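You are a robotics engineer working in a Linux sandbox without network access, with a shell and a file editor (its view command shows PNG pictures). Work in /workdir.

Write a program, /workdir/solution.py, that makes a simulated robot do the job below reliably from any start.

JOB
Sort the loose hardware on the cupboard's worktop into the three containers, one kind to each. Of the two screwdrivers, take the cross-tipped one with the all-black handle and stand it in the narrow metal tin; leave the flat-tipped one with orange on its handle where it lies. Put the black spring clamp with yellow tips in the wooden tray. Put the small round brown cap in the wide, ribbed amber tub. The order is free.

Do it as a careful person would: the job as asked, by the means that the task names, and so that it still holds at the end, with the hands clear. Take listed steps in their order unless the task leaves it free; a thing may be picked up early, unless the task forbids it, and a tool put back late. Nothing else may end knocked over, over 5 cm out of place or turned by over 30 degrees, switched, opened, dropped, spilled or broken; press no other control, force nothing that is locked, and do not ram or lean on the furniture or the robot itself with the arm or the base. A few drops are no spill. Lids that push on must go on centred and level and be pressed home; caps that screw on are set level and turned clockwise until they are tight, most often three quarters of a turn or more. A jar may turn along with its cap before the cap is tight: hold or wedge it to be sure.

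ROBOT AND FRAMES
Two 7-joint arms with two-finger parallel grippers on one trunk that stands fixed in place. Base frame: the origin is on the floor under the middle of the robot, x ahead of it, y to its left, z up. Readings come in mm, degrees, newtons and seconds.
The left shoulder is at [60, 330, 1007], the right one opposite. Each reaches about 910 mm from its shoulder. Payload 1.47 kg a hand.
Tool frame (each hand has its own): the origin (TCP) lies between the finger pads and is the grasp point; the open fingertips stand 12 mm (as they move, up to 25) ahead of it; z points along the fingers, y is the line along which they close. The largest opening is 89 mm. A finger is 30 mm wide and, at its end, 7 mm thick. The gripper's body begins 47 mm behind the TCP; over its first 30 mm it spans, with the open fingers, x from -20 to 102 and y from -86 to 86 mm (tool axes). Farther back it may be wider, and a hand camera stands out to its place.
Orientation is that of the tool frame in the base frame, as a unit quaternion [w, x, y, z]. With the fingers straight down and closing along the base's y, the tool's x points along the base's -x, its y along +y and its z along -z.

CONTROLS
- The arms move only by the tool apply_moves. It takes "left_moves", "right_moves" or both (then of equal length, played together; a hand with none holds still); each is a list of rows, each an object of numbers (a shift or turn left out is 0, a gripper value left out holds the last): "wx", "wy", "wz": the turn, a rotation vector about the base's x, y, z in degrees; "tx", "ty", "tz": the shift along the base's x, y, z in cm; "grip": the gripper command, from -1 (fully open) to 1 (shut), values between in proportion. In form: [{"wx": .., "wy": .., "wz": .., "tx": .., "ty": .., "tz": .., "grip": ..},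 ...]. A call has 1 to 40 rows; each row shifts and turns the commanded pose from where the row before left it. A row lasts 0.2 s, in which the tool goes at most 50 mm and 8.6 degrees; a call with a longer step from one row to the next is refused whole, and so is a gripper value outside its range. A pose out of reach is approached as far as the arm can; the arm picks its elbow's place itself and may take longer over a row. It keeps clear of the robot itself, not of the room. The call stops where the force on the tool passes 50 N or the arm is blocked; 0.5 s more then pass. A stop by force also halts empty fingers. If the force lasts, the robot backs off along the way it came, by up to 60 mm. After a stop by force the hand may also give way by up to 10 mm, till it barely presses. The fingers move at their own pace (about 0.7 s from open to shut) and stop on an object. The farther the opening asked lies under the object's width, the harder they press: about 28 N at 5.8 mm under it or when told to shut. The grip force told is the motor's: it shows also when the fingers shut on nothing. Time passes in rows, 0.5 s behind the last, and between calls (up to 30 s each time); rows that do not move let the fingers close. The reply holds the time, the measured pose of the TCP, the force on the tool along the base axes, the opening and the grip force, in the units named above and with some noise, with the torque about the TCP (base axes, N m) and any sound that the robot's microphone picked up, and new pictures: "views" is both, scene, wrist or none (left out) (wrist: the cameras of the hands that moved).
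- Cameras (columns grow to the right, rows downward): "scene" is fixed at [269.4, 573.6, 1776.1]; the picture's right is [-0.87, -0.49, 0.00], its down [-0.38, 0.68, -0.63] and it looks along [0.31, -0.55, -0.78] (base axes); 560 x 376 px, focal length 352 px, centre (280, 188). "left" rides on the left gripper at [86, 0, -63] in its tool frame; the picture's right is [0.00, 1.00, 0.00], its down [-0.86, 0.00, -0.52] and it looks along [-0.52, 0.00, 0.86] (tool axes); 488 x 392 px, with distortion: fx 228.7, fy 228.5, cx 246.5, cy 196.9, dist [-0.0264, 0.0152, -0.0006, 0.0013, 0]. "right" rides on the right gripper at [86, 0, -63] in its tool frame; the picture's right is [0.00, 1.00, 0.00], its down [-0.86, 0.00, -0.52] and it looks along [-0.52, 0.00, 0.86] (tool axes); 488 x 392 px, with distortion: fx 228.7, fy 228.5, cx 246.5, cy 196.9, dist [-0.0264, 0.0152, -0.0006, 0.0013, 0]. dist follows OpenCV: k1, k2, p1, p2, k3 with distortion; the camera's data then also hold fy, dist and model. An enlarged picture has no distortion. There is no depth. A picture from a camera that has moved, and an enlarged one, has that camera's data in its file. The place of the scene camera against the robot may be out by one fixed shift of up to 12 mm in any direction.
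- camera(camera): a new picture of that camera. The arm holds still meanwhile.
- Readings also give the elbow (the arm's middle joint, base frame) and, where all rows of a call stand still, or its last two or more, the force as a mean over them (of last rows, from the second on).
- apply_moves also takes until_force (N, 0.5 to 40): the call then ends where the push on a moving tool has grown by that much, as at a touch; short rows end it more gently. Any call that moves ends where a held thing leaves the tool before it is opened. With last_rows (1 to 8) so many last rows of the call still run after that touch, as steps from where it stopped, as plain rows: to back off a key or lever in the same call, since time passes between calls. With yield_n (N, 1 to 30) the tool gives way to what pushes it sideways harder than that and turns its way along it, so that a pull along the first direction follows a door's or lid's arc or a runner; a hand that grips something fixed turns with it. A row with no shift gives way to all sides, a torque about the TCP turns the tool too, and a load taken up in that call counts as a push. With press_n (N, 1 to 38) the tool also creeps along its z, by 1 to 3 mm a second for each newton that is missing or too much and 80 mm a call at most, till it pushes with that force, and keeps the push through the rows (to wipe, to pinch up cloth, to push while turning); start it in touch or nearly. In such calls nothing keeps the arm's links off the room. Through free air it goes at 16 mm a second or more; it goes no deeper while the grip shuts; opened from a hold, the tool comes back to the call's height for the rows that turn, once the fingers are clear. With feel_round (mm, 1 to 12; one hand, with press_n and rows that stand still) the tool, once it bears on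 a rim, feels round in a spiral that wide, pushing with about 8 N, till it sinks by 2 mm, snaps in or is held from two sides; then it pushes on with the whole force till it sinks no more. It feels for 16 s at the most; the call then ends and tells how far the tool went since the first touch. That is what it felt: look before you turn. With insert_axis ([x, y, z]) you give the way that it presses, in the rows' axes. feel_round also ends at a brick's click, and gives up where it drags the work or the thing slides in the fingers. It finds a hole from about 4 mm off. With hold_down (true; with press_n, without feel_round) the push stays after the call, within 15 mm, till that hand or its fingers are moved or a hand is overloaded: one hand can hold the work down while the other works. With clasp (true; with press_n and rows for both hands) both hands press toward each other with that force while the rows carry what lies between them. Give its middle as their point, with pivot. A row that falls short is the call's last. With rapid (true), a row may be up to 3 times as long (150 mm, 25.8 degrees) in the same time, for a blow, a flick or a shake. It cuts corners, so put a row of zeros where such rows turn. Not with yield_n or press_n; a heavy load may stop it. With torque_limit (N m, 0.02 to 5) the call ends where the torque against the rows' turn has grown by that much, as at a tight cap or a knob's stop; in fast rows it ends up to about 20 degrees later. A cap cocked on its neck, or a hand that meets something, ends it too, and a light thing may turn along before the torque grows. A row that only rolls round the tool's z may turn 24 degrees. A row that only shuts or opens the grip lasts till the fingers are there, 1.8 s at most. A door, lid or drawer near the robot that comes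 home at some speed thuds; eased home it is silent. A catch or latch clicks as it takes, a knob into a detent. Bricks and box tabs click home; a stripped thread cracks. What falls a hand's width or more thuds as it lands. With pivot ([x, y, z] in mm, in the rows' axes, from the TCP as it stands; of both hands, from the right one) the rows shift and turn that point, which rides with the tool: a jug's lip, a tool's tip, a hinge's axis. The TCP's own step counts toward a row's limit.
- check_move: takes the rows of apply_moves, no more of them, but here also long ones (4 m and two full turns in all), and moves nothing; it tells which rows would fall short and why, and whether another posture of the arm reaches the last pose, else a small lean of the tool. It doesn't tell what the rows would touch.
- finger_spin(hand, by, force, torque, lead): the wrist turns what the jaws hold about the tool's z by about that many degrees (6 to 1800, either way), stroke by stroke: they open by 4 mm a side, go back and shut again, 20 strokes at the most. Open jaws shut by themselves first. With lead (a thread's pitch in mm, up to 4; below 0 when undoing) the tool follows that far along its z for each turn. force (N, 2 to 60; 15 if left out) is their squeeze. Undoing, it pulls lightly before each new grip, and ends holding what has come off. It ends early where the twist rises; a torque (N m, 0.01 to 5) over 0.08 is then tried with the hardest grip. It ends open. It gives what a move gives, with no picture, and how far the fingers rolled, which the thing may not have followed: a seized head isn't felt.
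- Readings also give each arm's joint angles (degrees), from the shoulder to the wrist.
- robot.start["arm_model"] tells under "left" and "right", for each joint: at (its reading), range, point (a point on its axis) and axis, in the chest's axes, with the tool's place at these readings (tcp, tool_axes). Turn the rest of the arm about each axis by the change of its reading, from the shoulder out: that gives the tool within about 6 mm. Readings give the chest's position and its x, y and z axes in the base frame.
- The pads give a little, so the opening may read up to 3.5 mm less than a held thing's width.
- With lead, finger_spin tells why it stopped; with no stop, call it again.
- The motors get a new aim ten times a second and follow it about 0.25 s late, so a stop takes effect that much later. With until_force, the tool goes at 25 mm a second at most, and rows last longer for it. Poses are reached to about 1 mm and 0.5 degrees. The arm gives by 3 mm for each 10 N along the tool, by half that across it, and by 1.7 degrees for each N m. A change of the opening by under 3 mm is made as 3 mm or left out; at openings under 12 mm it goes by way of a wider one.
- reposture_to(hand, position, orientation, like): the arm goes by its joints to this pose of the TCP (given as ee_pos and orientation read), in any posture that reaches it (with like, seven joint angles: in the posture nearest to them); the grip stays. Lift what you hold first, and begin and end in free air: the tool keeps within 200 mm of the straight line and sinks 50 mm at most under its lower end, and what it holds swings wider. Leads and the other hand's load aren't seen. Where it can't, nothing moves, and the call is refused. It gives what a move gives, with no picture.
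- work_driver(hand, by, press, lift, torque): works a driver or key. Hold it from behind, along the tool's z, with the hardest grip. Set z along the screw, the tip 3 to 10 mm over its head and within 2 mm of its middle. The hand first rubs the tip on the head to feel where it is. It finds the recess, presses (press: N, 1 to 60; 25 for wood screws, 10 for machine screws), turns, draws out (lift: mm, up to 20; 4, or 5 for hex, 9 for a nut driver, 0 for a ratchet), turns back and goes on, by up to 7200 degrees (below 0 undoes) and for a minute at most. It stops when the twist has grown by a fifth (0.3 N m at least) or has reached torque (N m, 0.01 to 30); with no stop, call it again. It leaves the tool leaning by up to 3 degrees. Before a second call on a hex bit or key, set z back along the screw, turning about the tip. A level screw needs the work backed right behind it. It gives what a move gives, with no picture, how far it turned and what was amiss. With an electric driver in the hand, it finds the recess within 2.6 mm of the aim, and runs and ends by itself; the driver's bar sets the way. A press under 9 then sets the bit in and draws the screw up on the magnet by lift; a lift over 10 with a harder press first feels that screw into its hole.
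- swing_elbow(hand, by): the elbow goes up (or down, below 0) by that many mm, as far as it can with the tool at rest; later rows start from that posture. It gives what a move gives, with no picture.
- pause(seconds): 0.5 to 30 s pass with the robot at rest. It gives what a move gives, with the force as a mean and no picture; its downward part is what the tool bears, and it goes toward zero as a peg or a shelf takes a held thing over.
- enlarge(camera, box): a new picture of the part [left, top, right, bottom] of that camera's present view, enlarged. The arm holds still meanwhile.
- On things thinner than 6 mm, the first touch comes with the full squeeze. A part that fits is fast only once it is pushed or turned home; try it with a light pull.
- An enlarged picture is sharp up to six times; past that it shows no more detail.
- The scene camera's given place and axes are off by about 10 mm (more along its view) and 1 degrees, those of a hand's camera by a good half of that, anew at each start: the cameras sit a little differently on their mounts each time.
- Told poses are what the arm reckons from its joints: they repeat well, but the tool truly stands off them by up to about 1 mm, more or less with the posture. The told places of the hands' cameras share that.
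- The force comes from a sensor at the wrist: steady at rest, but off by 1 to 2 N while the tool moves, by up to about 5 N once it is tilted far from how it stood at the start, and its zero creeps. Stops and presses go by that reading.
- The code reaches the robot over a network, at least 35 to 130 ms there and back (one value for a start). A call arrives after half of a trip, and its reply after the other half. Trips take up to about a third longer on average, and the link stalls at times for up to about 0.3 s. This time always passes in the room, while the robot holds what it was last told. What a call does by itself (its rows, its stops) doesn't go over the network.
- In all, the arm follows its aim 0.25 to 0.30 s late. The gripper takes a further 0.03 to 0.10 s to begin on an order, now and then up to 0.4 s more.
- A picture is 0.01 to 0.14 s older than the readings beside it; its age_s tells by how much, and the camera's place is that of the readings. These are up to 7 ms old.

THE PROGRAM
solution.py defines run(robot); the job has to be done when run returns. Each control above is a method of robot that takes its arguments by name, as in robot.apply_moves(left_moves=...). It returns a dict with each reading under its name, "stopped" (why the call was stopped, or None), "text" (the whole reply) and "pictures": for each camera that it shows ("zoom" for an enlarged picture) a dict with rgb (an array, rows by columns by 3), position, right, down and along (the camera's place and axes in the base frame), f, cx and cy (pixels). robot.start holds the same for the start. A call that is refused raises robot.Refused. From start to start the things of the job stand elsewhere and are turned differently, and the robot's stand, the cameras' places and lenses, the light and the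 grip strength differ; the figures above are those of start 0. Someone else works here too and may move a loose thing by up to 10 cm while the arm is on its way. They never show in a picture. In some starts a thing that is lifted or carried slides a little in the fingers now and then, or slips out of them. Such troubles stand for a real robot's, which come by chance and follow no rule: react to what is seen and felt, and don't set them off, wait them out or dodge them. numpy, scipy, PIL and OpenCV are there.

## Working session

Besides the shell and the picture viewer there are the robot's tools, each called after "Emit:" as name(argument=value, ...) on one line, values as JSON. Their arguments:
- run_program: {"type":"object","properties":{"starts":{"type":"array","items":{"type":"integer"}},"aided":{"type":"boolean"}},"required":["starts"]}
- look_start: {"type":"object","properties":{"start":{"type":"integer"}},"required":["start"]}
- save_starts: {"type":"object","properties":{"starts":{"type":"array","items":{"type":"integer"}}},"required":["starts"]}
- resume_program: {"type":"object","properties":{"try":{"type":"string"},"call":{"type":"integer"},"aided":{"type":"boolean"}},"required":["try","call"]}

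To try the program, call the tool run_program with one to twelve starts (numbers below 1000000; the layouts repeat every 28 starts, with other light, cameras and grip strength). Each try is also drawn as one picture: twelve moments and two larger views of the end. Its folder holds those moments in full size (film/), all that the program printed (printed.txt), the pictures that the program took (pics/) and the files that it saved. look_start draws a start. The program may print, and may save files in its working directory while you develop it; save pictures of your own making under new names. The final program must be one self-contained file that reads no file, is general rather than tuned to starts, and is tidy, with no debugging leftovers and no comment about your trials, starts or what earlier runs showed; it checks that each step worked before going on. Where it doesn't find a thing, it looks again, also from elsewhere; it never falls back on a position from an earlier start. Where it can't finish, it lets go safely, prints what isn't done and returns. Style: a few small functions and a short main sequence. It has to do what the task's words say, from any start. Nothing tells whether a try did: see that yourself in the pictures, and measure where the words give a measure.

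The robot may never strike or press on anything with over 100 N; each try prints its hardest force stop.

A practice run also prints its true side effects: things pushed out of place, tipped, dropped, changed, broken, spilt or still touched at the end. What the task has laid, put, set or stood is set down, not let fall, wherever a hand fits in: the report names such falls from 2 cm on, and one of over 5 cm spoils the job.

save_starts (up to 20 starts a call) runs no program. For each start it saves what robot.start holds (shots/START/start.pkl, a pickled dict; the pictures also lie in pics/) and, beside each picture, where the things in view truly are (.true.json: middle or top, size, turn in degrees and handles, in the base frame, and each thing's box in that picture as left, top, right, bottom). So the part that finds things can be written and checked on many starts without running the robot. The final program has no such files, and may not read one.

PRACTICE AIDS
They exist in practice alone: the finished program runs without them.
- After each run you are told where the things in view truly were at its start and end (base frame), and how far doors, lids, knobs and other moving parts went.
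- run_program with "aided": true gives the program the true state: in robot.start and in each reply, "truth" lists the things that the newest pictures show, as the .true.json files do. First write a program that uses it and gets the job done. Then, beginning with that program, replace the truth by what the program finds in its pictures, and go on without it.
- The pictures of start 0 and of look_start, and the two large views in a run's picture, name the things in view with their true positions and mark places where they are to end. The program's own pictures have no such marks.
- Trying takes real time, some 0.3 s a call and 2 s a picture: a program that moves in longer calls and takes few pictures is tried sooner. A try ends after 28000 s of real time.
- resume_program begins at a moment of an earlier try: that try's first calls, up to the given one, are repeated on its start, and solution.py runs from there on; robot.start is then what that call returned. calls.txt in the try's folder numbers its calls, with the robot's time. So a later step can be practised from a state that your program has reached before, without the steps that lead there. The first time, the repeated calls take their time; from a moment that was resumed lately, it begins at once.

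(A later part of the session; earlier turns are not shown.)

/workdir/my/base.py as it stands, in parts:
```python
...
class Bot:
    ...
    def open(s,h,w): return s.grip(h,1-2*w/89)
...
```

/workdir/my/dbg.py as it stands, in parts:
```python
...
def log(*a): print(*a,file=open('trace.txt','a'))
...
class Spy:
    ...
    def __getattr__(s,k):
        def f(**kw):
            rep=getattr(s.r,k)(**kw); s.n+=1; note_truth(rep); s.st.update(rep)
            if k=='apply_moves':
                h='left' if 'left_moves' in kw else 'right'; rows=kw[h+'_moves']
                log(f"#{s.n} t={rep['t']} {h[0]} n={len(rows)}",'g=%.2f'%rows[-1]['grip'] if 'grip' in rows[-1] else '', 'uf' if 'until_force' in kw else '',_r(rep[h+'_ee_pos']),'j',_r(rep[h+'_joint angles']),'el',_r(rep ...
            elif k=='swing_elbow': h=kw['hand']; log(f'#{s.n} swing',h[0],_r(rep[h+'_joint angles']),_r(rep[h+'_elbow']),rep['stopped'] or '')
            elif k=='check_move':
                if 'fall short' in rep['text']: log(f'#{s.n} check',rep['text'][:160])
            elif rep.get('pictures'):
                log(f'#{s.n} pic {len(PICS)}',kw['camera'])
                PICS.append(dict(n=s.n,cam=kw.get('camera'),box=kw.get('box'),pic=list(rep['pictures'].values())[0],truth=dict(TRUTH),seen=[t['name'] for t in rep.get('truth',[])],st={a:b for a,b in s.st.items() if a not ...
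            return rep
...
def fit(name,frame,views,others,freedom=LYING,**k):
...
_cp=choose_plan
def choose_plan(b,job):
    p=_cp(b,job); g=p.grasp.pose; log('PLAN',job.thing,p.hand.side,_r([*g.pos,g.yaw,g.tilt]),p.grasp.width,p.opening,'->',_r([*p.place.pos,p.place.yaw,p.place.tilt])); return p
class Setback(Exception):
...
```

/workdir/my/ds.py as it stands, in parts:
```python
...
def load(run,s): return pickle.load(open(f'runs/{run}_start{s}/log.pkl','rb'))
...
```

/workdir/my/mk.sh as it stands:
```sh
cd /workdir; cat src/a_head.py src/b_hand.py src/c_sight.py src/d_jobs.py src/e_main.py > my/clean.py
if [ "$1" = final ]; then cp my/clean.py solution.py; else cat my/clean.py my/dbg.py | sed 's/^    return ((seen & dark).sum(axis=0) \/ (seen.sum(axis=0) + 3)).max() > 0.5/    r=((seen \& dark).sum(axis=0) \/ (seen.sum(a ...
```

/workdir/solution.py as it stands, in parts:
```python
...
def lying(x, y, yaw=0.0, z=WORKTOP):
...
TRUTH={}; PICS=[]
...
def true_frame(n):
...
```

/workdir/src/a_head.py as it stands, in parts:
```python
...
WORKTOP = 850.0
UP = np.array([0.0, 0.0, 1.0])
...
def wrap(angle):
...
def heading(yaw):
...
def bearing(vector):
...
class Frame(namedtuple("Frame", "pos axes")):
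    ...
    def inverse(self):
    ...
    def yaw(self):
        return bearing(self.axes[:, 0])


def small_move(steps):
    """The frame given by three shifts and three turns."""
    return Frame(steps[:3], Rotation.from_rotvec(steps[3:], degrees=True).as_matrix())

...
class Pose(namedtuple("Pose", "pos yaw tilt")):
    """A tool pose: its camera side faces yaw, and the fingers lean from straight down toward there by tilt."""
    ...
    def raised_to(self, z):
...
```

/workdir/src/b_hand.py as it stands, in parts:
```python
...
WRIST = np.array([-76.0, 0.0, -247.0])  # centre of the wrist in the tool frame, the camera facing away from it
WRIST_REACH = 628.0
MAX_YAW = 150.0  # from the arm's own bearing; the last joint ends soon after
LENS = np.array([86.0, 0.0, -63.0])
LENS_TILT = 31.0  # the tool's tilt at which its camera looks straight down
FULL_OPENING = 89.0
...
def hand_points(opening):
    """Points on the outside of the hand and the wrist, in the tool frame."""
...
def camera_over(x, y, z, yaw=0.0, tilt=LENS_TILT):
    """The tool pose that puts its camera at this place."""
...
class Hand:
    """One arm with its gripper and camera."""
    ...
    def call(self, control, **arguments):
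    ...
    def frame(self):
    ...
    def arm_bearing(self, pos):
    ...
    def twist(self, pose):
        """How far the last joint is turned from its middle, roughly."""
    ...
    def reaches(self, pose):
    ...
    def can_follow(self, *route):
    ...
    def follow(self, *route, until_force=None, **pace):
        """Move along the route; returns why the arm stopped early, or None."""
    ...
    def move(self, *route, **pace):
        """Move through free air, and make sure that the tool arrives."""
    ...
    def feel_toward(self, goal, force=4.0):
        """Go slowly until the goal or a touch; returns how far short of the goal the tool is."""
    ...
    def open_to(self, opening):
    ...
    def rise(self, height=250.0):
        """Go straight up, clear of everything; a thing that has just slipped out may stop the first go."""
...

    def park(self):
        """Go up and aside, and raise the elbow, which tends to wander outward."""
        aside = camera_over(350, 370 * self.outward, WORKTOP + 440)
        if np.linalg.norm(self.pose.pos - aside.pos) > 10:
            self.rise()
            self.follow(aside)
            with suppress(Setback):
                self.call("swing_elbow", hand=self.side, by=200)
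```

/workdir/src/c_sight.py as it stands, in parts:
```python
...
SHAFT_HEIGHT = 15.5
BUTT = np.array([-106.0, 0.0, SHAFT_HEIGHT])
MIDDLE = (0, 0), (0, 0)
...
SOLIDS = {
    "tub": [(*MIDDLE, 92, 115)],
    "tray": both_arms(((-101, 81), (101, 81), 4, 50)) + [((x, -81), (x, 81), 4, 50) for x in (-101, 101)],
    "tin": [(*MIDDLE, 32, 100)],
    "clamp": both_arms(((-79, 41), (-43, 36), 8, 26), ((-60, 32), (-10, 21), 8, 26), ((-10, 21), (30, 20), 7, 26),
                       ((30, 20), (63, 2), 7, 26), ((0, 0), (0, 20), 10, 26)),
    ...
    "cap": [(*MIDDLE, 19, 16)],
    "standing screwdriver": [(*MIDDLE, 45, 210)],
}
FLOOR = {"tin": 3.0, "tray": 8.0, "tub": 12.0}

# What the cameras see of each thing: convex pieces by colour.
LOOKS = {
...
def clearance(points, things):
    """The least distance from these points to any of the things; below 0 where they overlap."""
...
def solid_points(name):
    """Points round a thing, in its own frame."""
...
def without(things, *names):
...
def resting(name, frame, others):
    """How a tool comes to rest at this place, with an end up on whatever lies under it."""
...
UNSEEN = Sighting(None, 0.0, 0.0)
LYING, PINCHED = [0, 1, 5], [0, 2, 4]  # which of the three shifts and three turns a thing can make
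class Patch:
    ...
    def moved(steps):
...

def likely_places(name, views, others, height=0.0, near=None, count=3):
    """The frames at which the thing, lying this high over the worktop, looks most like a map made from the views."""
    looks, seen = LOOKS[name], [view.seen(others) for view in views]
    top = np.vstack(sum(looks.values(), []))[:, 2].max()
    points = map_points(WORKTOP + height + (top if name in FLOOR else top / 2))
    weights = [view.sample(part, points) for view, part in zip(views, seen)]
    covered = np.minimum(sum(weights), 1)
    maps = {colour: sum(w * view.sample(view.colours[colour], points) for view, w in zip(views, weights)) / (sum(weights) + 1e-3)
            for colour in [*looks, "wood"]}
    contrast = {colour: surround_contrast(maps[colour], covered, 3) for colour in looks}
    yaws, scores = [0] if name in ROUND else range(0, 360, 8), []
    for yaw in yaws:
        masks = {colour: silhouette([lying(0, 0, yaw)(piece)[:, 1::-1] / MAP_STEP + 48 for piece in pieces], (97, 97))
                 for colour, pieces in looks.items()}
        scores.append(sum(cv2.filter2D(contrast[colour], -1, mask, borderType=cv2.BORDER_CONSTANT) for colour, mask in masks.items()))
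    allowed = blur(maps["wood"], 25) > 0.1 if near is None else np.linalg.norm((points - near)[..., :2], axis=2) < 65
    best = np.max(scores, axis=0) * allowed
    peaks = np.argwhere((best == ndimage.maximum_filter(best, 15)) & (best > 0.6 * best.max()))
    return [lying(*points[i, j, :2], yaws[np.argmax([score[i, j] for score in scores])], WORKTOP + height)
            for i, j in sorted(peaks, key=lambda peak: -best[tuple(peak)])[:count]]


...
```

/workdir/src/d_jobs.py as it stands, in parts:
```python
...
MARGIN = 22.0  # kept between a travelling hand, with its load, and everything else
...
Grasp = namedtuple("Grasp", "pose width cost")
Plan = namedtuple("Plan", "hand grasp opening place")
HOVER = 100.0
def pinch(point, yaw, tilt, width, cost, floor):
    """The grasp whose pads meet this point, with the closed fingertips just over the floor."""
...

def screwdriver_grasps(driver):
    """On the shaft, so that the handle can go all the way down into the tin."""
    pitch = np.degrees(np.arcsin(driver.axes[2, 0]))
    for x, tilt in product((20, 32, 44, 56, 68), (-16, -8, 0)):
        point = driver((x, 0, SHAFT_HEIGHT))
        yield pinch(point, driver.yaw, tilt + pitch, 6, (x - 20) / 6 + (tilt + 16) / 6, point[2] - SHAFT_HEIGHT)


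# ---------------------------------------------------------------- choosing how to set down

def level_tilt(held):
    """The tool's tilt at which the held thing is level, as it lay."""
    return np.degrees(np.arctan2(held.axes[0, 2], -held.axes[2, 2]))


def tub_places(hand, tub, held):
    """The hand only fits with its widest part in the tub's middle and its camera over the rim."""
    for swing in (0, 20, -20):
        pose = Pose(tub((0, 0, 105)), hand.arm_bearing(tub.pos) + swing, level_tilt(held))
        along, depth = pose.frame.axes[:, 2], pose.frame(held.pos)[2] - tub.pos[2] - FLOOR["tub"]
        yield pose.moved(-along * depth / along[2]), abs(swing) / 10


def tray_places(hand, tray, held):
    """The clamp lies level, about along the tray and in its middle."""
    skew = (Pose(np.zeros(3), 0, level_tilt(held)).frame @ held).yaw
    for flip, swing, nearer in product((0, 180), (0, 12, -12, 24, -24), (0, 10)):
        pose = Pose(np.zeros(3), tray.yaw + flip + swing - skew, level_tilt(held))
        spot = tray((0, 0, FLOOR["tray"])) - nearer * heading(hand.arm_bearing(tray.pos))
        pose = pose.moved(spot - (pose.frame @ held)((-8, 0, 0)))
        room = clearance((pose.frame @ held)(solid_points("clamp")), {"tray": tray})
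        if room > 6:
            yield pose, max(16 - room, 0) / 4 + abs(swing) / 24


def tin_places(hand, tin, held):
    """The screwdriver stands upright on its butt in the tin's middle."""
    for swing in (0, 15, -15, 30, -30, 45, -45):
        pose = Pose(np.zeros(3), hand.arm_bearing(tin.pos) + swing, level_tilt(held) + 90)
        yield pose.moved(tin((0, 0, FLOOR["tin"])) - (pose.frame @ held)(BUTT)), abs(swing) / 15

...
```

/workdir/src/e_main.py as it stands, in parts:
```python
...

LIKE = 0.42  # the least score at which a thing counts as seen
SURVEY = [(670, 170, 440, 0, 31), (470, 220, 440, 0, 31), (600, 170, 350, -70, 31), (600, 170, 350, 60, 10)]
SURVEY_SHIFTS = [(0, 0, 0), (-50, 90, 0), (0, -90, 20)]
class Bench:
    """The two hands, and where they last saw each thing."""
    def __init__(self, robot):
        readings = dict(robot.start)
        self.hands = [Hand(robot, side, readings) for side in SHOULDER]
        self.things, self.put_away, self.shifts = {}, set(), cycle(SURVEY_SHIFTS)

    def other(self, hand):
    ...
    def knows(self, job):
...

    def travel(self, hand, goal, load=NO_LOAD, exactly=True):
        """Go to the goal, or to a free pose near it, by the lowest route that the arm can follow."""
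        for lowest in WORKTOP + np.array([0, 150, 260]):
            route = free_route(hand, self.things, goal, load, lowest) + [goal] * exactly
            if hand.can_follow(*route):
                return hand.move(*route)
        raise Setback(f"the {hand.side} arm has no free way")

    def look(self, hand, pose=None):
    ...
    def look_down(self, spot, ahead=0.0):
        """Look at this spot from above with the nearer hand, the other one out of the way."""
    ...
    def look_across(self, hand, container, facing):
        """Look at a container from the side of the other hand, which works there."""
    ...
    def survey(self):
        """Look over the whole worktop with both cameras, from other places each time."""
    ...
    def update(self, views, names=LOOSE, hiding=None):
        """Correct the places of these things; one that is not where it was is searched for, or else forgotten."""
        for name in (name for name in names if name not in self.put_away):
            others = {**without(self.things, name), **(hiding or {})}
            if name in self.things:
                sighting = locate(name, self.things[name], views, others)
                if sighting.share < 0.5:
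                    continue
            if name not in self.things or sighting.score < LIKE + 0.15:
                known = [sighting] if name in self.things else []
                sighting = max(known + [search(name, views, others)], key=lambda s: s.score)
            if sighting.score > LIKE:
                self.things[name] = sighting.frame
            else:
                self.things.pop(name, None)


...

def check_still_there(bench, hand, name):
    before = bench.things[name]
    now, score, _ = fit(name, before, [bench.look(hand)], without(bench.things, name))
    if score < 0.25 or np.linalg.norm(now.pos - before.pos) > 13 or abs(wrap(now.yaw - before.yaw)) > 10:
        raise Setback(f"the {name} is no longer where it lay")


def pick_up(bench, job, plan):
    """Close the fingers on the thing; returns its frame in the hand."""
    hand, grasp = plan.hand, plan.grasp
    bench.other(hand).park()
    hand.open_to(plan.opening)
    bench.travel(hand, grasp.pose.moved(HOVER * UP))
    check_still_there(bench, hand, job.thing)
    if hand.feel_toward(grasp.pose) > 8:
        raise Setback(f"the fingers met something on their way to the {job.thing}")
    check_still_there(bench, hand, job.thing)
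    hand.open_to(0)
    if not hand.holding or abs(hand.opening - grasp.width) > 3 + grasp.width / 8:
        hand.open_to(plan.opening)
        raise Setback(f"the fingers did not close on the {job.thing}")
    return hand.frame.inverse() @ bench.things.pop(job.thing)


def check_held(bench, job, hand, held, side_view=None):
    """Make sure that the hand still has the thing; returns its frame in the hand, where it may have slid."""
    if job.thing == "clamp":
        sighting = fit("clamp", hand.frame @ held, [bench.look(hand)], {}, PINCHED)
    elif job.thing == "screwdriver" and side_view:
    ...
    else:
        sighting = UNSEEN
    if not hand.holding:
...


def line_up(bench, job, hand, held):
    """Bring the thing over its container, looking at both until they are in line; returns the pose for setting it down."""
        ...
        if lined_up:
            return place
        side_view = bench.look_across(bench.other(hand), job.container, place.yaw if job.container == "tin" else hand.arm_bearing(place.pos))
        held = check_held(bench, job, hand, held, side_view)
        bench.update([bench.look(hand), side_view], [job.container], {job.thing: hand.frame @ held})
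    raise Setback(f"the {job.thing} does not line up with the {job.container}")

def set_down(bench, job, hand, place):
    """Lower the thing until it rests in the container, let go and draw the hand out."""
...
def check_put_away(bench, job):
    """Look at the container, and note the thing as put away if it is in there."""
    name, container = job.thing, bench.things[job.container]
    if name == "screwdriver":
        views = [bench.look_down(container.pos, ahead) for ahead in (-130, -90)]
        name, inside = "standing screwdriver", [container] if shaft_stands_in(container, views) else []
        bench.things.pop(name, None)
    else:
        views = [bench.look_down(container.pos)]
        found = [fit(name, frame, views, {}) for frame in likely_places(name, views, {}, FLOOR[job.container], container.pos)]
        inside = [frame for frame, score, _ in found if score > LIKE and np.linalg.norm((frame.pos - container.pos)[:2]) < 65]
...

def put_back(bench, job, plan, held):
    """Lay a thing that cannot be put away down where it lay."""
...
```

```bash
cd /workdir && python - <<'E'
def sub(path, old, new, count=1):
    s=open(path).read(); assert old in s,(path,old[:60]); open(path,'w').write(s.replace(old,new,count))
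B,C,D,M='src/b_hand.py','src/c_sight.py','src/d_jobs.py','src/e_main.py'
s=open(B).read(); i=s.index("    def park(self):")
open(B,'w').write(s[:i]+'''    def park(self):
        """Go up and aside, and back into the usual posture if elbow or wrist have wandered from it."""
        aside = camera_over(350, 370 * self.outward, WORKTOP + 440)
        if np.linalg.norm(self.pose.pos - aside.pos) > 10:
            self.rise()
            self.follow(aside)
        if abs(np.subtract(self.readings[self.side + "_joint angles"], POSTURE)).max() > 35:
            x, y, z, w = Rotation.from_matrix(aside.frame.axes).as_quat()
            with suppress(Setback):
                self.call("reposture_to", hand=self.side, position=aside.pos.tolist(), orientation=[w, x, y, z], like=POSTURE)
''')
sub(B,"LENS = np","POSTURE = [0, -64, -5, 135, 0, 78, -5]  # joint angles of a parked arm with its elbow up\nLENS = np")
sub(C,"near=None, count=3)","near=None, count=8)")
sub(C,"best > 0.6 * best.max()","best > 0.55 * best.max()")
s=open(D).read(); i=s.index("def screwdriver_grasps(")
open(D,'w').write(s[:i]+'''def screwdriver_grasps(driver):
    """On the shaft, so that the handle can go all the way down into the tin."""
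    for x, tilt in product((20, 32, 44, 56, 68), (-16, -8, 0)):
        point = driver((x, 0, SHAFT_HEIGHT))
        yield pinch(point, driver.yaw, driver.pitch + tilt, 6, (x - 20) / 6 + (tilt + 16) / 6, point[2] - SHAFT_HEIGHT)


def handle_grasps(driver):
    """On the screwdriver's handle, which does for laying it elsewhere."""
    for x, flip, tilt in product((-50, -70, -88), (0, 180), (0, 15, 30, -15)):
        point = driver((x, 0, SHAFT_HEIGHT))
        yield pinch(point, driver.yaw + flip, tilt, 32, abs(x + 50) / 10 + abs(tilt) / 10, point[2] - SHAFT_HEIGHT + 3)


# ---------------------------------------------------------------- choosing how to set down

def level_tilt(held):
    """The tool's tilt at which the held thing is level, as it lay."""
    return np.degrees(np.arctan2(held.axes[0, 2], -held.axes[2, 2]))


def laying(held, yaw, slant, point, spot):
    """The tool pose that turns the held thing to this yaw, this far from level, with this point of it at the spot."""
    pose = Pose(np.zeros(3), 0, level_tilt(held) + slant)
    pose = pose._replace(yaw=yaw - (pose.frame @ held).yaw)
    return pose.moved(spot - (pose.frame @ held)(point))


def tub_places(hand, tub, held):
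    """The hand only fits with its widest part in the tub's middle and its camera over the rim."""
    for swing, slant in product((0, 20, -20), (0, 4)):
        pose = Pose(tub((0, 0, 105)), hand.arm_bearing(tub.pos) + swing, min(level_tilt(held) + slant, 30))
        along, depth = pose.frame.axes[:, 2], pose.frame(held.pos)[2] - tub.pos[2] - FLOOR["tub"]
        yield pose.moved(-along * depth / along[2]), abs(swing) / 10 + 2 * slant


def tray_places(hand, tray, held):
    """The clamp lies level, about along the tray and in its middle."""
    for flip, swing, slant, nearer in product((0, 180), (0, 12, -12, 24, -24), (0, 5), (0, 9, 18)):
        spot = tray((0, 0, FLOOR["tray"] + slant)) - nearer * heading(hand.arm_bearing(tray.pos))
        pose = laying(held, tray.yaw + flip + swing, slant, (-8, 0, 0), spot)
        room = clearance((pose.frame @ held)(solid_points("clamp")), {"tray": tray})
        if room > 6:
            yield pose, max(16 - room, 0) / 4 + abs(swing) / 24 + 2 * slant


def tin_places(hand, tin, held):
    """The screwdriver stands upright on its butt in the tin's middle."""
    for swing in (0, 15, -15, 30, -30, 45, -45):
        pose = Pose(np.zeros(3), hand.arm_bearing(tin.pos) + swing, level_tilt(held) + 90)
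        yield pose.moved(tin((0, 0, FLOOR["tin"])) - (pose.frame @ held)(BUTT)), abs(swing) / 15


def worktop_places(hand, spot, held):
    """The thing lies flat at this spot, either way round."""
    for flip in (0, 180):
        yield laying(held, spot.yaw + flip, 0, (0, 0, 0), spot.pos), 0


Job = namedtuple("Job", "thing container grasps other_grasps places")
JOBS = [Job("clamp", "tray", clamp_grasps, clamp_grasps, tray_places),
        Job("cap", "tub", cap_grasps, cap_grasps, tub_places),
        Job("screwdriver", "tin", screwdriver_grasps, handle_grasps, tin_places)]


def entry(job, place):
    """The pose from which the thing is lowered into its container, just over the rim."""
    axis = place.frame.axes[:, 2] if job.container == "tub" else -UP
    return place.moved(axis * (DEPTH.get(job.container, 10) + MARGIN + 3) / axis[2])


def strain(hand, pose):
    stretch = hand.stretch(pose)
    return max(abs(hand.twist(pose)) - 60, 0) / 25 + max(stretch - 520, 0) / 30 + max(stretch - WRIST_REACH + 20, 0) / 3


def best_place(hand, job, things, held, opening, yaw):
    """The (cost, pose) of the best way to set the held thing down, the hand now facing yaw; None if there is none."""
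    others, shape = without(things, job.thing, "tub" if job.container == "tub" else None), hand_points(opening + 8)
    options = [(cost + strain(hand, entry(job, pose)) + abs(wrap(pose.yaw - yaw)) / 60, pose)
               for pose, cost in job.places(hand, things[job.container], held) if hand.reaches(pose) and hand.reaches(entry(job, pose))]
    rooms = [(cost, pose, clearance(pose.frame(shape), others)) for cost, pose in sorted(options, key=lambda option: option[0])[:12]]
    return min(((cost + max(12 - room, 0), pose) for cost, pose, room in rooms if room > 0), key=lambda option: option[0], default=None)


def plans(hands, job, things):
    """All ways to do the job that leave the hand room, the best one first."""
    thing, found = things[job.thing], []
    for grasp in job.grasps(thing):
        able = [hand for hand in hands if hand.reaches(grasp.pose) and hand.reaches(grasp.pose.moved(HOVER * UP))]
        if not able:
            continue
        rooms = []
        for gap in (13, 9, 5):
            opening = min(grasp.width + 2 * gap, FULL_OPENING)
            points = grasp.pose.frame(hand_points(opening))
            rooms.append((min(clearance(points, without(things, job.thing)), clearance(points, {job.thing: thing}) + 2), opening))
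        room, opening = max(rooms)
        for hand in able if room > 1 else []:
            place = best_place(hand, job, things, grasp.pose.frame.inverse() @ thing, grasp.width, grasp.pose.yaw)
            if place:
                cost = grasp.cost + place[0] + strain(hand, grasp.pose) + 2 * max(8 - room, 0)
                found.append((cost, Plan(job, hand, grasp, opening, place[1])))
    return [plan for _, plan in sorted(found, key=lambda option: option[0])]
''')
sub(D,'"hand grasp opening place"','"job hand grasp opening place"')
sub('src/a_head.py','''        return bearing(self.axes[:, 0])
''','''        return bearing(self.axes[:, 0])

    @property
    def pitch(self):
        return np.degrees(np.arcsin(self.axes[2, 0]))
''')
sub(C,'''    "standing screwdriver": [(*MIDDLE, 45, 210)],
''','''    "standing screwdriver": [(*MIDDLE, 45, 210)],
    "first place": [],
''')
sub(C,'''FLOOR = {"tin": 3.0, "tray": 8.0, "tub": 12.0}
''','''FLOOR = {"tin": 3.0, "tray": 8.0, "tub": 12.0}
DEPTH = {name: SOLIDS[name][0][3] - floor for name, floor in FLOOR.items()}
''')
sub(M,"self.things, self.put_away, self.shifts = {}, set(), cycle(SURVEY_SHIFTS)","self.things, self.first_places, self.put_away = {}, {}, set()\n        self.shifts = cycle(SURVEY_SHIFTS)")
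sub(M,'''                self.things[name] = sighting.frame
''','''                self.things[name] = sighting.frame
                self.first_places.setdefault(name, sighting.frame)
''')
sub(M,'''    def travel(self, hand, goal''','''    def park(self):
        for hand in self.hands:
            hand.park()

    def travel(self, hand, goal''')
s=open(M).read(); i=s.index("def choose_plan("); j=s.index("def check_still_there(")
open(M,'w').write(s[:i]+'''def look_closely(bench, job):
    """Look at the thing from two places above it, and again if it has moved."""
    for _ in range(3):
        spot = bench.things[job.thing].pos
        bench.update([bench.look_down(spot, ahead) for ahead in (90, 0)])
        if not bench.knows(job) or np.linalg.norm(bench.things[job.thing].pos - spot) < 30:
            return


def choose_plan(bench, job):
    """Choose how to put the thing away or, if it lies too awkwardly for that, how to lay it where it first lay."""
    things, first_place = bench.things, bench.first_places[job.thing]
    options = [job]
    if np.linalg.norm(things[job.thing].pos - first_place.pos) > 10:
        options.append(job._replace(container="first place", grasps=job.other_grasps, places=worktop_places))
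    for option in options:
        for plan in plans(bench.hands, option, {**things, "first place": first_place})[:12]:
            hover = plan.grasp.pose.moved(HOVER * UP)
            if plan.hand.can_follow(hover, plan.grasp.pose, hover, entry(option, plan.place), plan.place):
                return plan
    del things[job.thing]
    raise Setback(f"there is no room to take the {job.thing}")


'''+s[j:])
sub(M,'''def pick_up(bench, job, plan):
    """Close the fingers on the thing; returns its frame in the hand."""
    hand, grasp = plan.hand, plan.grasp
''','''def pick_up(bench, plan):
    """Close the fingers on the thing; returns its frame in the hand."""
    job, hand, grasp, *_ = plan
''')
s=open(M).read(); i=s.index("def check_held("); j=s.index("def line_up(")
open(M,'w').write(s[:i]+'''def check_held(job, hand, held, views, others):
    """Make sure that the hand still has the thing; returns its frame in the hand, where it may have slid."""
    if not hand.holding:
        raise Setback(f"the {job.thing} slipped out of the fingers")
    name = {"clamp": "clamp", "screwdriver": "handle"}.get(job.thing)
    sighting = fit(name, hand.frame @ held, views, others, PINCHED) if name else UNSEEN
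    return hand.frame.inverse() @ sighting.frame if sighting.score > LIKE else held


'''+s[j:])
sub(M,'''        side_view = bench.look_across(bench.other(hand), job.container, place.yaw if job.container == "tin" else hand.arm_bearing(place.pos))
        held = check_held(bench, job, hand, held, side_view)
        bench.update([bench.look(hand), side_view], [job.container], {job.thing: hand.frame @ held})
''','''        facing = place.yaw if job.container == "tin" else hand.arm_bearing(place.pos)
        views = [bench.look_across(bench.other(hand), job.container, facing), bench.look(hand)]
        held = check_held(job, hand, held, views[:1] if job.container == "tin" else views, without(bench.things, "tray"))
        bench.update(views, [job.container], {job.thing: hand.frame @ held})
''')
sub(M,'''    if name == "screwdriver":
        views = [bench.look_down(container.pos, ahead) for ahead in (-130, -90)]
''','''    views = [bench.look_down(container.pos, ahead) for ahead in (-130, -90)]
    if name == "screwdriver":
''')
sub(M,'''        views = [bench.look_down(container.pos)]
''','')
s=open(M).read(); i=s.index("def put_back(")
open(M,'w').write(s[:i]+'''def lay_down(bench, plan, held, pose):
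    """Lay the held thing on the worktop and let go."""
    hand = plan.hand
    with suppress(Setback):
        bench.travel(hand, pose.moved(35 * UP), held(solid_points(plan.job.thing)))
    if hand.holding:
        hand.feel_toward(hand.pose.raised_to(pose.pos[2] - 10), force=3)
        hand.open_to(plan.opening)


def move_thing(bench, job, plan):
    """Carry out the plan; a thing that cannot be put away is laid down again."""
    hand, held = plan.hand, pick_up(bench, plan)
    try:
        hand.move(hand.pose.moved(30 * UP), step=15)
        held = check_held(job, hand, held, [bench.look(hand)] if job.thing == "clamp" else [], {})
        if plan.job is job:
            set_down(bench, job, hand, line_up(bench, job, hand, held))
        else:
            lay_down(bench, plan, held, plan.place)
    except Setback:
        if hand.holding:
            lay_down(bench, plan, held, plan.grasp.pose)
        raise


def do_job(bench, job):
    """One go at getting the thing into its container."""
    bench.park()
    if not bench.knows(job):
        bench.survey()
    if bench.knows(job):
        look_closely(bench, job)
    if not bench.knows(job):
        raise Setback(f"the {job.thing} or the {job.container} was not found")
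    move_thing(bench, job, choose_plan(bench, job))


def run(robot):
    bench, troubles = Bench(robot), {}
    for job in [job for _ in range(ROUNDS) for job in JOBS for _ in range(GOES)]:
        if job.thing in bench.put_away:
            continue
        try:
            do_job(bench, job)
        except Setback as setback:
            troubles[job.thing] = setback
        if job.thing not in bench.things and job.container in bench.things:
            with suppress(Setback):
                check_put_away(bench, job)
    bench.park()
    for job in JOBS:
        if job.thing not in bench.put_away:
            print(f"Not done: the {job.thing} is not in the {job.container} ({troubles.get(job.thing, 'it is not to be seen there')}).")
''')
sub(M,"LIKE = 0.42","ROUNDS, GOES = 2, 6  # every job gets this many goes in each round\nLIKE = 0.42")
G='my/dbg.py'
sub(G,"elif k=='swing_elbow'","elif k=='reposture_to'")
sub(G,"log('PLAN',job.thing,","log('PLAN',job.thing,p.job.container,")
E
sh my/mk.sh; cat my/t4.py
```

```text
1023 my/clean.py
import sys,json,pickle,time;sys.path.insert(0,'.')
import solution as S, numpy as np
for s in range(28):
    S.TRUTH.clear()
    for k in (s,s+28):
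      try:
        for c in ['left','right','scene']: S.note_truth({'truth':json.load(open(f'shots/{k}/pics/000_{c}.true.json'))['things']})
      except FileNotFoundError: pass
    if s<12: S.note_truth({'truth':list(pickle.load(open(f'runs/005_start{s}/log.pkl','rb'))[-1]['truth'].values())})
    if 'tub' not in S.TRUTH: S.TRUTH['tub']=dict(top=[790,-260,862],yaw=0)
    things={n:S.true_frame(n) for n in S.TRUTH}
    hands=[S.Hand(None,h,{}) for h in('left','right')]; o=[]
    t=time.time()
    for job in S.JOBS:
        P=S.plans(hands,job,things)
        if P: p=P[0]; o.append(f"{len(P):3d} {p.hand.side[0]} tw{p.hand.twist(p.grasp.pose):5.0f} t{p.grasp.pose.tilt:3d} w{p.grasp.width}/{p.opening:.0f} >{p.hand.twist(p.place):4.0f} t{p.place.tilt:3.0f} s{p.hand.stretch(p.place):.0f}")
        else: o.append('NONE')
        things.pop(job.thing)
    print(s,' | '.join(o),round(time.time()-t,1))
```

```bash
cd /workdir && python - <<'E'
def sub(path, old, new, count=1):
    s=open(path).read(); assert old in s,(path,old[:60]); open(path,'w').write(s.replace(old,new,count))
B,C,D,M='src/b_hand.py','src/c_sight.py','src/d_jobs.py','src/e_main.py'
sub(M,"def check_held(job, hand, held, views, others):","def check_held(bench, job, hand, held, views):")
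sub(M,"""    sighting = fit(name, hand.frame @ held, views, others, PINCHED) if name else UNSEEN
""","""    dark_behind = {name: frame for name, frame in bench.things.items() if name == "tin"}
    sighting = fit(name, hand.frame @ held, views, dark_behind, PINCHED) if name else UNSEEN
""")
sub(M,"""check_held(job, hand, held, views[:1] if job.container == "tin" else views, without(bench.things, "tray"))""","""check_held(bench, job, hand, held, views[:1] if job.container == "tin" else views)""")
sub(M,"""check_held(job, hand, held, [bench.look(hand)] if job.thing == "clamp" else [], {})""","""check_held(bench, job, hand, held, [bench.look(hand)] if job.thing == "clamp" else [])""")
sub(D,"""def strain(hand, pose):
    stretch = hand.stretch(pose)
    return max(abs(hand.twist(pose)) - 60, 0) / 25 +""","""def strain(hand, *poses):
    \"\"\"The cost of bringing the last joint or the stretch of the arm near its end.\"\"\"
    twist, stretch = max(abs(hand.twist(pose)) for pose in poses), max(map(hand.stretch, poses))
    return max(twist - 60, 0) / 25 +""")
sub(D,"strain(hand, entry(job, pose))","strain(hand, pose, entry(job, pose))")
sub('my/t4.py','s{p.hand.stretch(p.place):.0f}','s{p.hand.stretch(S.entry(job,p.place)):.0f}')
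sub('my/t4.py',"{len(P):3d} {p.hand.side[0]} tw{p.hand.twist(p.grasp.pose):5.0f} t{p.grasp.pose.tilt:3d} w{p.grasp.width}/{p.opening:.0f} >{p.hand.twist(p.place):4.0f} t","{len(P)} {p.hand.side[0]} t{p.grasp.pose.tilt:.0f} w{p.grasp.width} >t")
E
sh my/mk.sh; python my/t4.py; rm -f trace.txt; python - <<'E'
import sys;sys.path.insert(0,'.');sys.path.insert(0,'my')
import solution as S, numpy as np
from ds import *
o=[]
for s in (8,22,17,21):
  for e in load('011',s):
    for h in('left','right'):
        st=e['st']; H=S.Hand(None,h,st); o.append((round(H.stretch(H.pose)),round(st[h+'_joint angles'][3])))
print(sorted(set(o))[-14:])
# relocation for the leaning screwdriver
L=load('011',18); S.TRUTH.update(L[39]['truth']); things={n:S.true_frame(n) for n in S.TRUTH if n!='cap'}
things['screwdriver']=S.resting('screwdriver',S.lying(517,-120,62),S.without(things,'screwdriver')); things['first place']=S.lying(467,-145,95)
hands=[S.Hand(None,h,{}) for h in('left','right')]; job=S.JOBS[2]
for j in (job,job._replace(container="first place", grasps=job.other_grasps, places=S.worktop_places)):
    P=S.plans(hands,j,things); print(len(P),[(p.hand.side,np.round(p.grasp.pose.pos),round(p.grasp.pose.yaw),p.grasp.pose.tilt,p.opening,np.round(p.place.pos),round(p.place.yaw),round(p.place.tilt)) for p in P[:2]])
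E
```

```text
1025 my/clean.py
0 42 l t12 w58 >t 12 s602 | 57 r t29 w38 >t 29 s573 | 30 r t-16 w6 >t 74 s412 8.2
1 40 l t24 w58 >t 24 s605 | 65 r t17 w38 >t 17 s585 | 27 l t-16 w6 >t 74 s471 8.3
2 51 l t12 w58 >t 12 s552 | 76 r t21 w38 >t 21 s588 | 15 r t-16 w6 >t 74 s370 12.1
3 14 l t24 w58 >t 24 s543 | 77 r t17 w38 >t 17 s608 | 25 r t-16 w6 >t 74 s423 4.2
4 15 l t12 w20 >t 12 s536 | 76 r t17 w38 >t 17 s607 | 30 r t-16 w6 >t 74 s309 4.3
5 39 l t24 w58 >t 24 s599 | 76 r t25 w38 >t 25 s584 | 25 l t-16 w6 >t 74 s479 8.9
6 23 l t12 w58 >t 12 s573 | 75 r t17 w38 >t 17 s551 | 30 r t-16 w6 >t 74 s395 6.1
7 25 l t36 w58 >t 36 s514 | 41 r t17 w38 >t 17 s465 | 22 r t-16 w6 >t 74 s301 5.4
8 46 l t12 w58 >t 12 s550 | 77 r t25 w38 >t 25 s581 | 20 l t-16 w6 >t 74 s386 10.9
9 34 l t12 w58 >t 12 s548 | 38 r t29 w38 >t 29 s580 | 22 l t-16 w6 >t 74 s379 7.8
10 6 l t36 w58 >t 36 s628 | 26 r t25 w38 >t 25 s545 | 15 r t-16 w6 >t 74 s464 4.4
11 23 l t12 w58 >t 12 s520 | 76 r t21 w38 >t 21 s596 | 29 r t-16 w6 >t 74 s346 5.9
12 49 l t12 w58 >t 12 s568 | 76 r t17 w38 >t 17 s589 | 30 l t-16 w6 >t 74 s433 10.8
13 47 l t12 w58 >t 12 s591 | 78 r t17 w38 >t 17 s602 | 30 l t-16 w6 >t 74 s465 10.1
14 20 l t12 w58 >t 12 s514 | 77 r t21 w38 >t 21 s590 | 30 r t-16 w6 >t 74 s366 4.9
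15 20 l t12 w58 >t 12 s555 | 79 r t17 w38 >t 17 s582 | 30 l t-16 w6 >t 74 s402 5.5
16 46 l t12 w58 >t 12 s602 | 76 r t21 w38 >t 21 s593 | 30 r t-16 w6 >t 74 s342 9.4
17 51 l t12 w58 >t 12 s563 | 76 r t17 w38 >t 17 s568 | 30 r t-16 w6 >t 74 s386 12.7
18 24 l t12 w58 >t 12 s549 | 25 r t17 w38 >t 17 s465 | 30 r t-16 w6 >t 74 s304 5.6
19 40 l t12 w58 >t 12 s519 | 77 r t17 w38 >t 17 s556 | 29 r t-16 w6 >t 74 s349 10.0
20 31 l t12 w58 >t 12 s569 | 76 r t21 w38 >t 21 s595 | 29 r t-16 w6 >t 74 s376 7.8
21 15 l t12 w58 >t 12 s602 | 76 r t17 w38 >t 17 s586 | 26 l t-16 w6 >t 74 s451 4.5
22 26 l t24 w58 >t 24 s605 | 78 r t21 w38 >t 21 s590 | 22 r t-16 w6 >t 74 s411 9.8
23 58 r t12 w58 >t 12 s561 | 76 r t17 w38 >t 17 s487 | 16 r t-16 w6 >t 74 s305 14.0
24 57 l t12 w58 >t 12 s544 | 41 r t17 w38 >t 17 s468 | 30 r t-16 w6 >t 74 s317 13.5
25 48 l t12 w58 >t 12 s525 | 41 r t17 w38 >t 17 s469 | 30 r t-16 w6 >t 74 s321 10.8
26 52 l t12 w58 >t 12 s605 | 76 r t25 w38 >t 25 s583 | 30 r t-16 w6 >t 74 s347 11.9
27 49 l t12 w58 >t 12 s569 | 76 r t29 w38 >t 29 s567 | 21 r t-16 w6 >t 74 s368 11.9
[(622, 55), (622, 56), (623, 55), (624, 54), (624, 55), (624, 56), (625, 54), (625, 55), (625, 56), (626, 55), (627, 53), (628, 51), (628, 52), (629, 51)]
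0 []
33 [('right', array([ 492., -166.,  890.]), 62, 0, 58, array([ 471., -191.,  880.]), 95, -14), ('right', array([ 490., -170.,  893.]), 62, 15, 58, array([ 471., -195.,  883.]), 95, 1)]
```

```bash
cd /workdir && cat my/clean.py > solution.py && cat >> solution.py <<'E'
def run(robot):
    b=Bench(robot); b.park(); out=[]
    for h,base,yaw,tilt in ((0,(600,87,960),-90,24),(0,(600,200,884),90,12),(1,(700,-160,990),14,21),(0,(600,60,884),-90,36),(1,(700,-100,1100),0,31)):
        hand=b.hands[h]; p=Pose(np.array(base,float),yaw,tilt); last=None
        for dx in range(0,300,4):
            q=p.moved((dx,0,0))
            if hand.stretch(q)>620:
                if not hand.can_follow(q): break
                last=round(hand.stretch(q))
        out.append(last)
    print(out,[np.round(h.readings[h.side+'_joint angles']) for h in b.hands])
E
```

```text
(no output)
```

Emit:
run_program(starts=[10], aided=true)

```text
start 10: the program ran to its end; ended at 14 s after 51 calls; force stops 0; side effects: none; picture: runs/012_start10/film.png
truly, at the start (base frame, mm): cross screwdriver middle [547.0, -251.0, 865.0], turned 82.0 degrees; swab tin top [750.0, -100.0, 853.0], turned 90.0 degrees; spring clamp middle [678.0, 299.0, 863.0], turned 9.0 degrees; wooden tray top [770.0, 80.0, 858.0], turned 88.0 degrees; lid middle [630.0, -250.0, 858.0], turned 90.0 degrees; wax tub top [766.0, -264.0, 862.0], turned -7.0 degrees
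truly, at the end (base frame, mm): cross screwdriver middle [547.0, -251.0, 865.0], turned 82.0 degrees; swab tin top [750.0, -100.0, 853.0], turned 90.0 degrees; spring clamp middle [678.0, 299.0, 863.0], turned 9.0 degrees; wooden tray top [770.0, 80.0, 858.0], turned 88.0 degrees; lid middle [630.0, -250.0, 858.0], turned 90.0 degrees; wax tub top [766.0, -264.0, 862.0], turned -7.0 degrees
[650, 651, 651, 651, 653] [array([-14., -64.,  -1., 135.,   7.,  78., -15.]), array([ -4., -64.,  -4., 135.,  -1.,  78.,  -7.])]
```

```bash
cd /workdir && sed -i 's/WRIST_REACH = 628.0/WRIST_REACH = 640.0/' src/b_hand.py && sed -i 's/stretch - WRIST_REACH + 20, 0/stretch - WRIST_REACH + 30, 0/' src/d_jobs.py && sh my/mk.sh
```

```text
1025 my/clean.py
```

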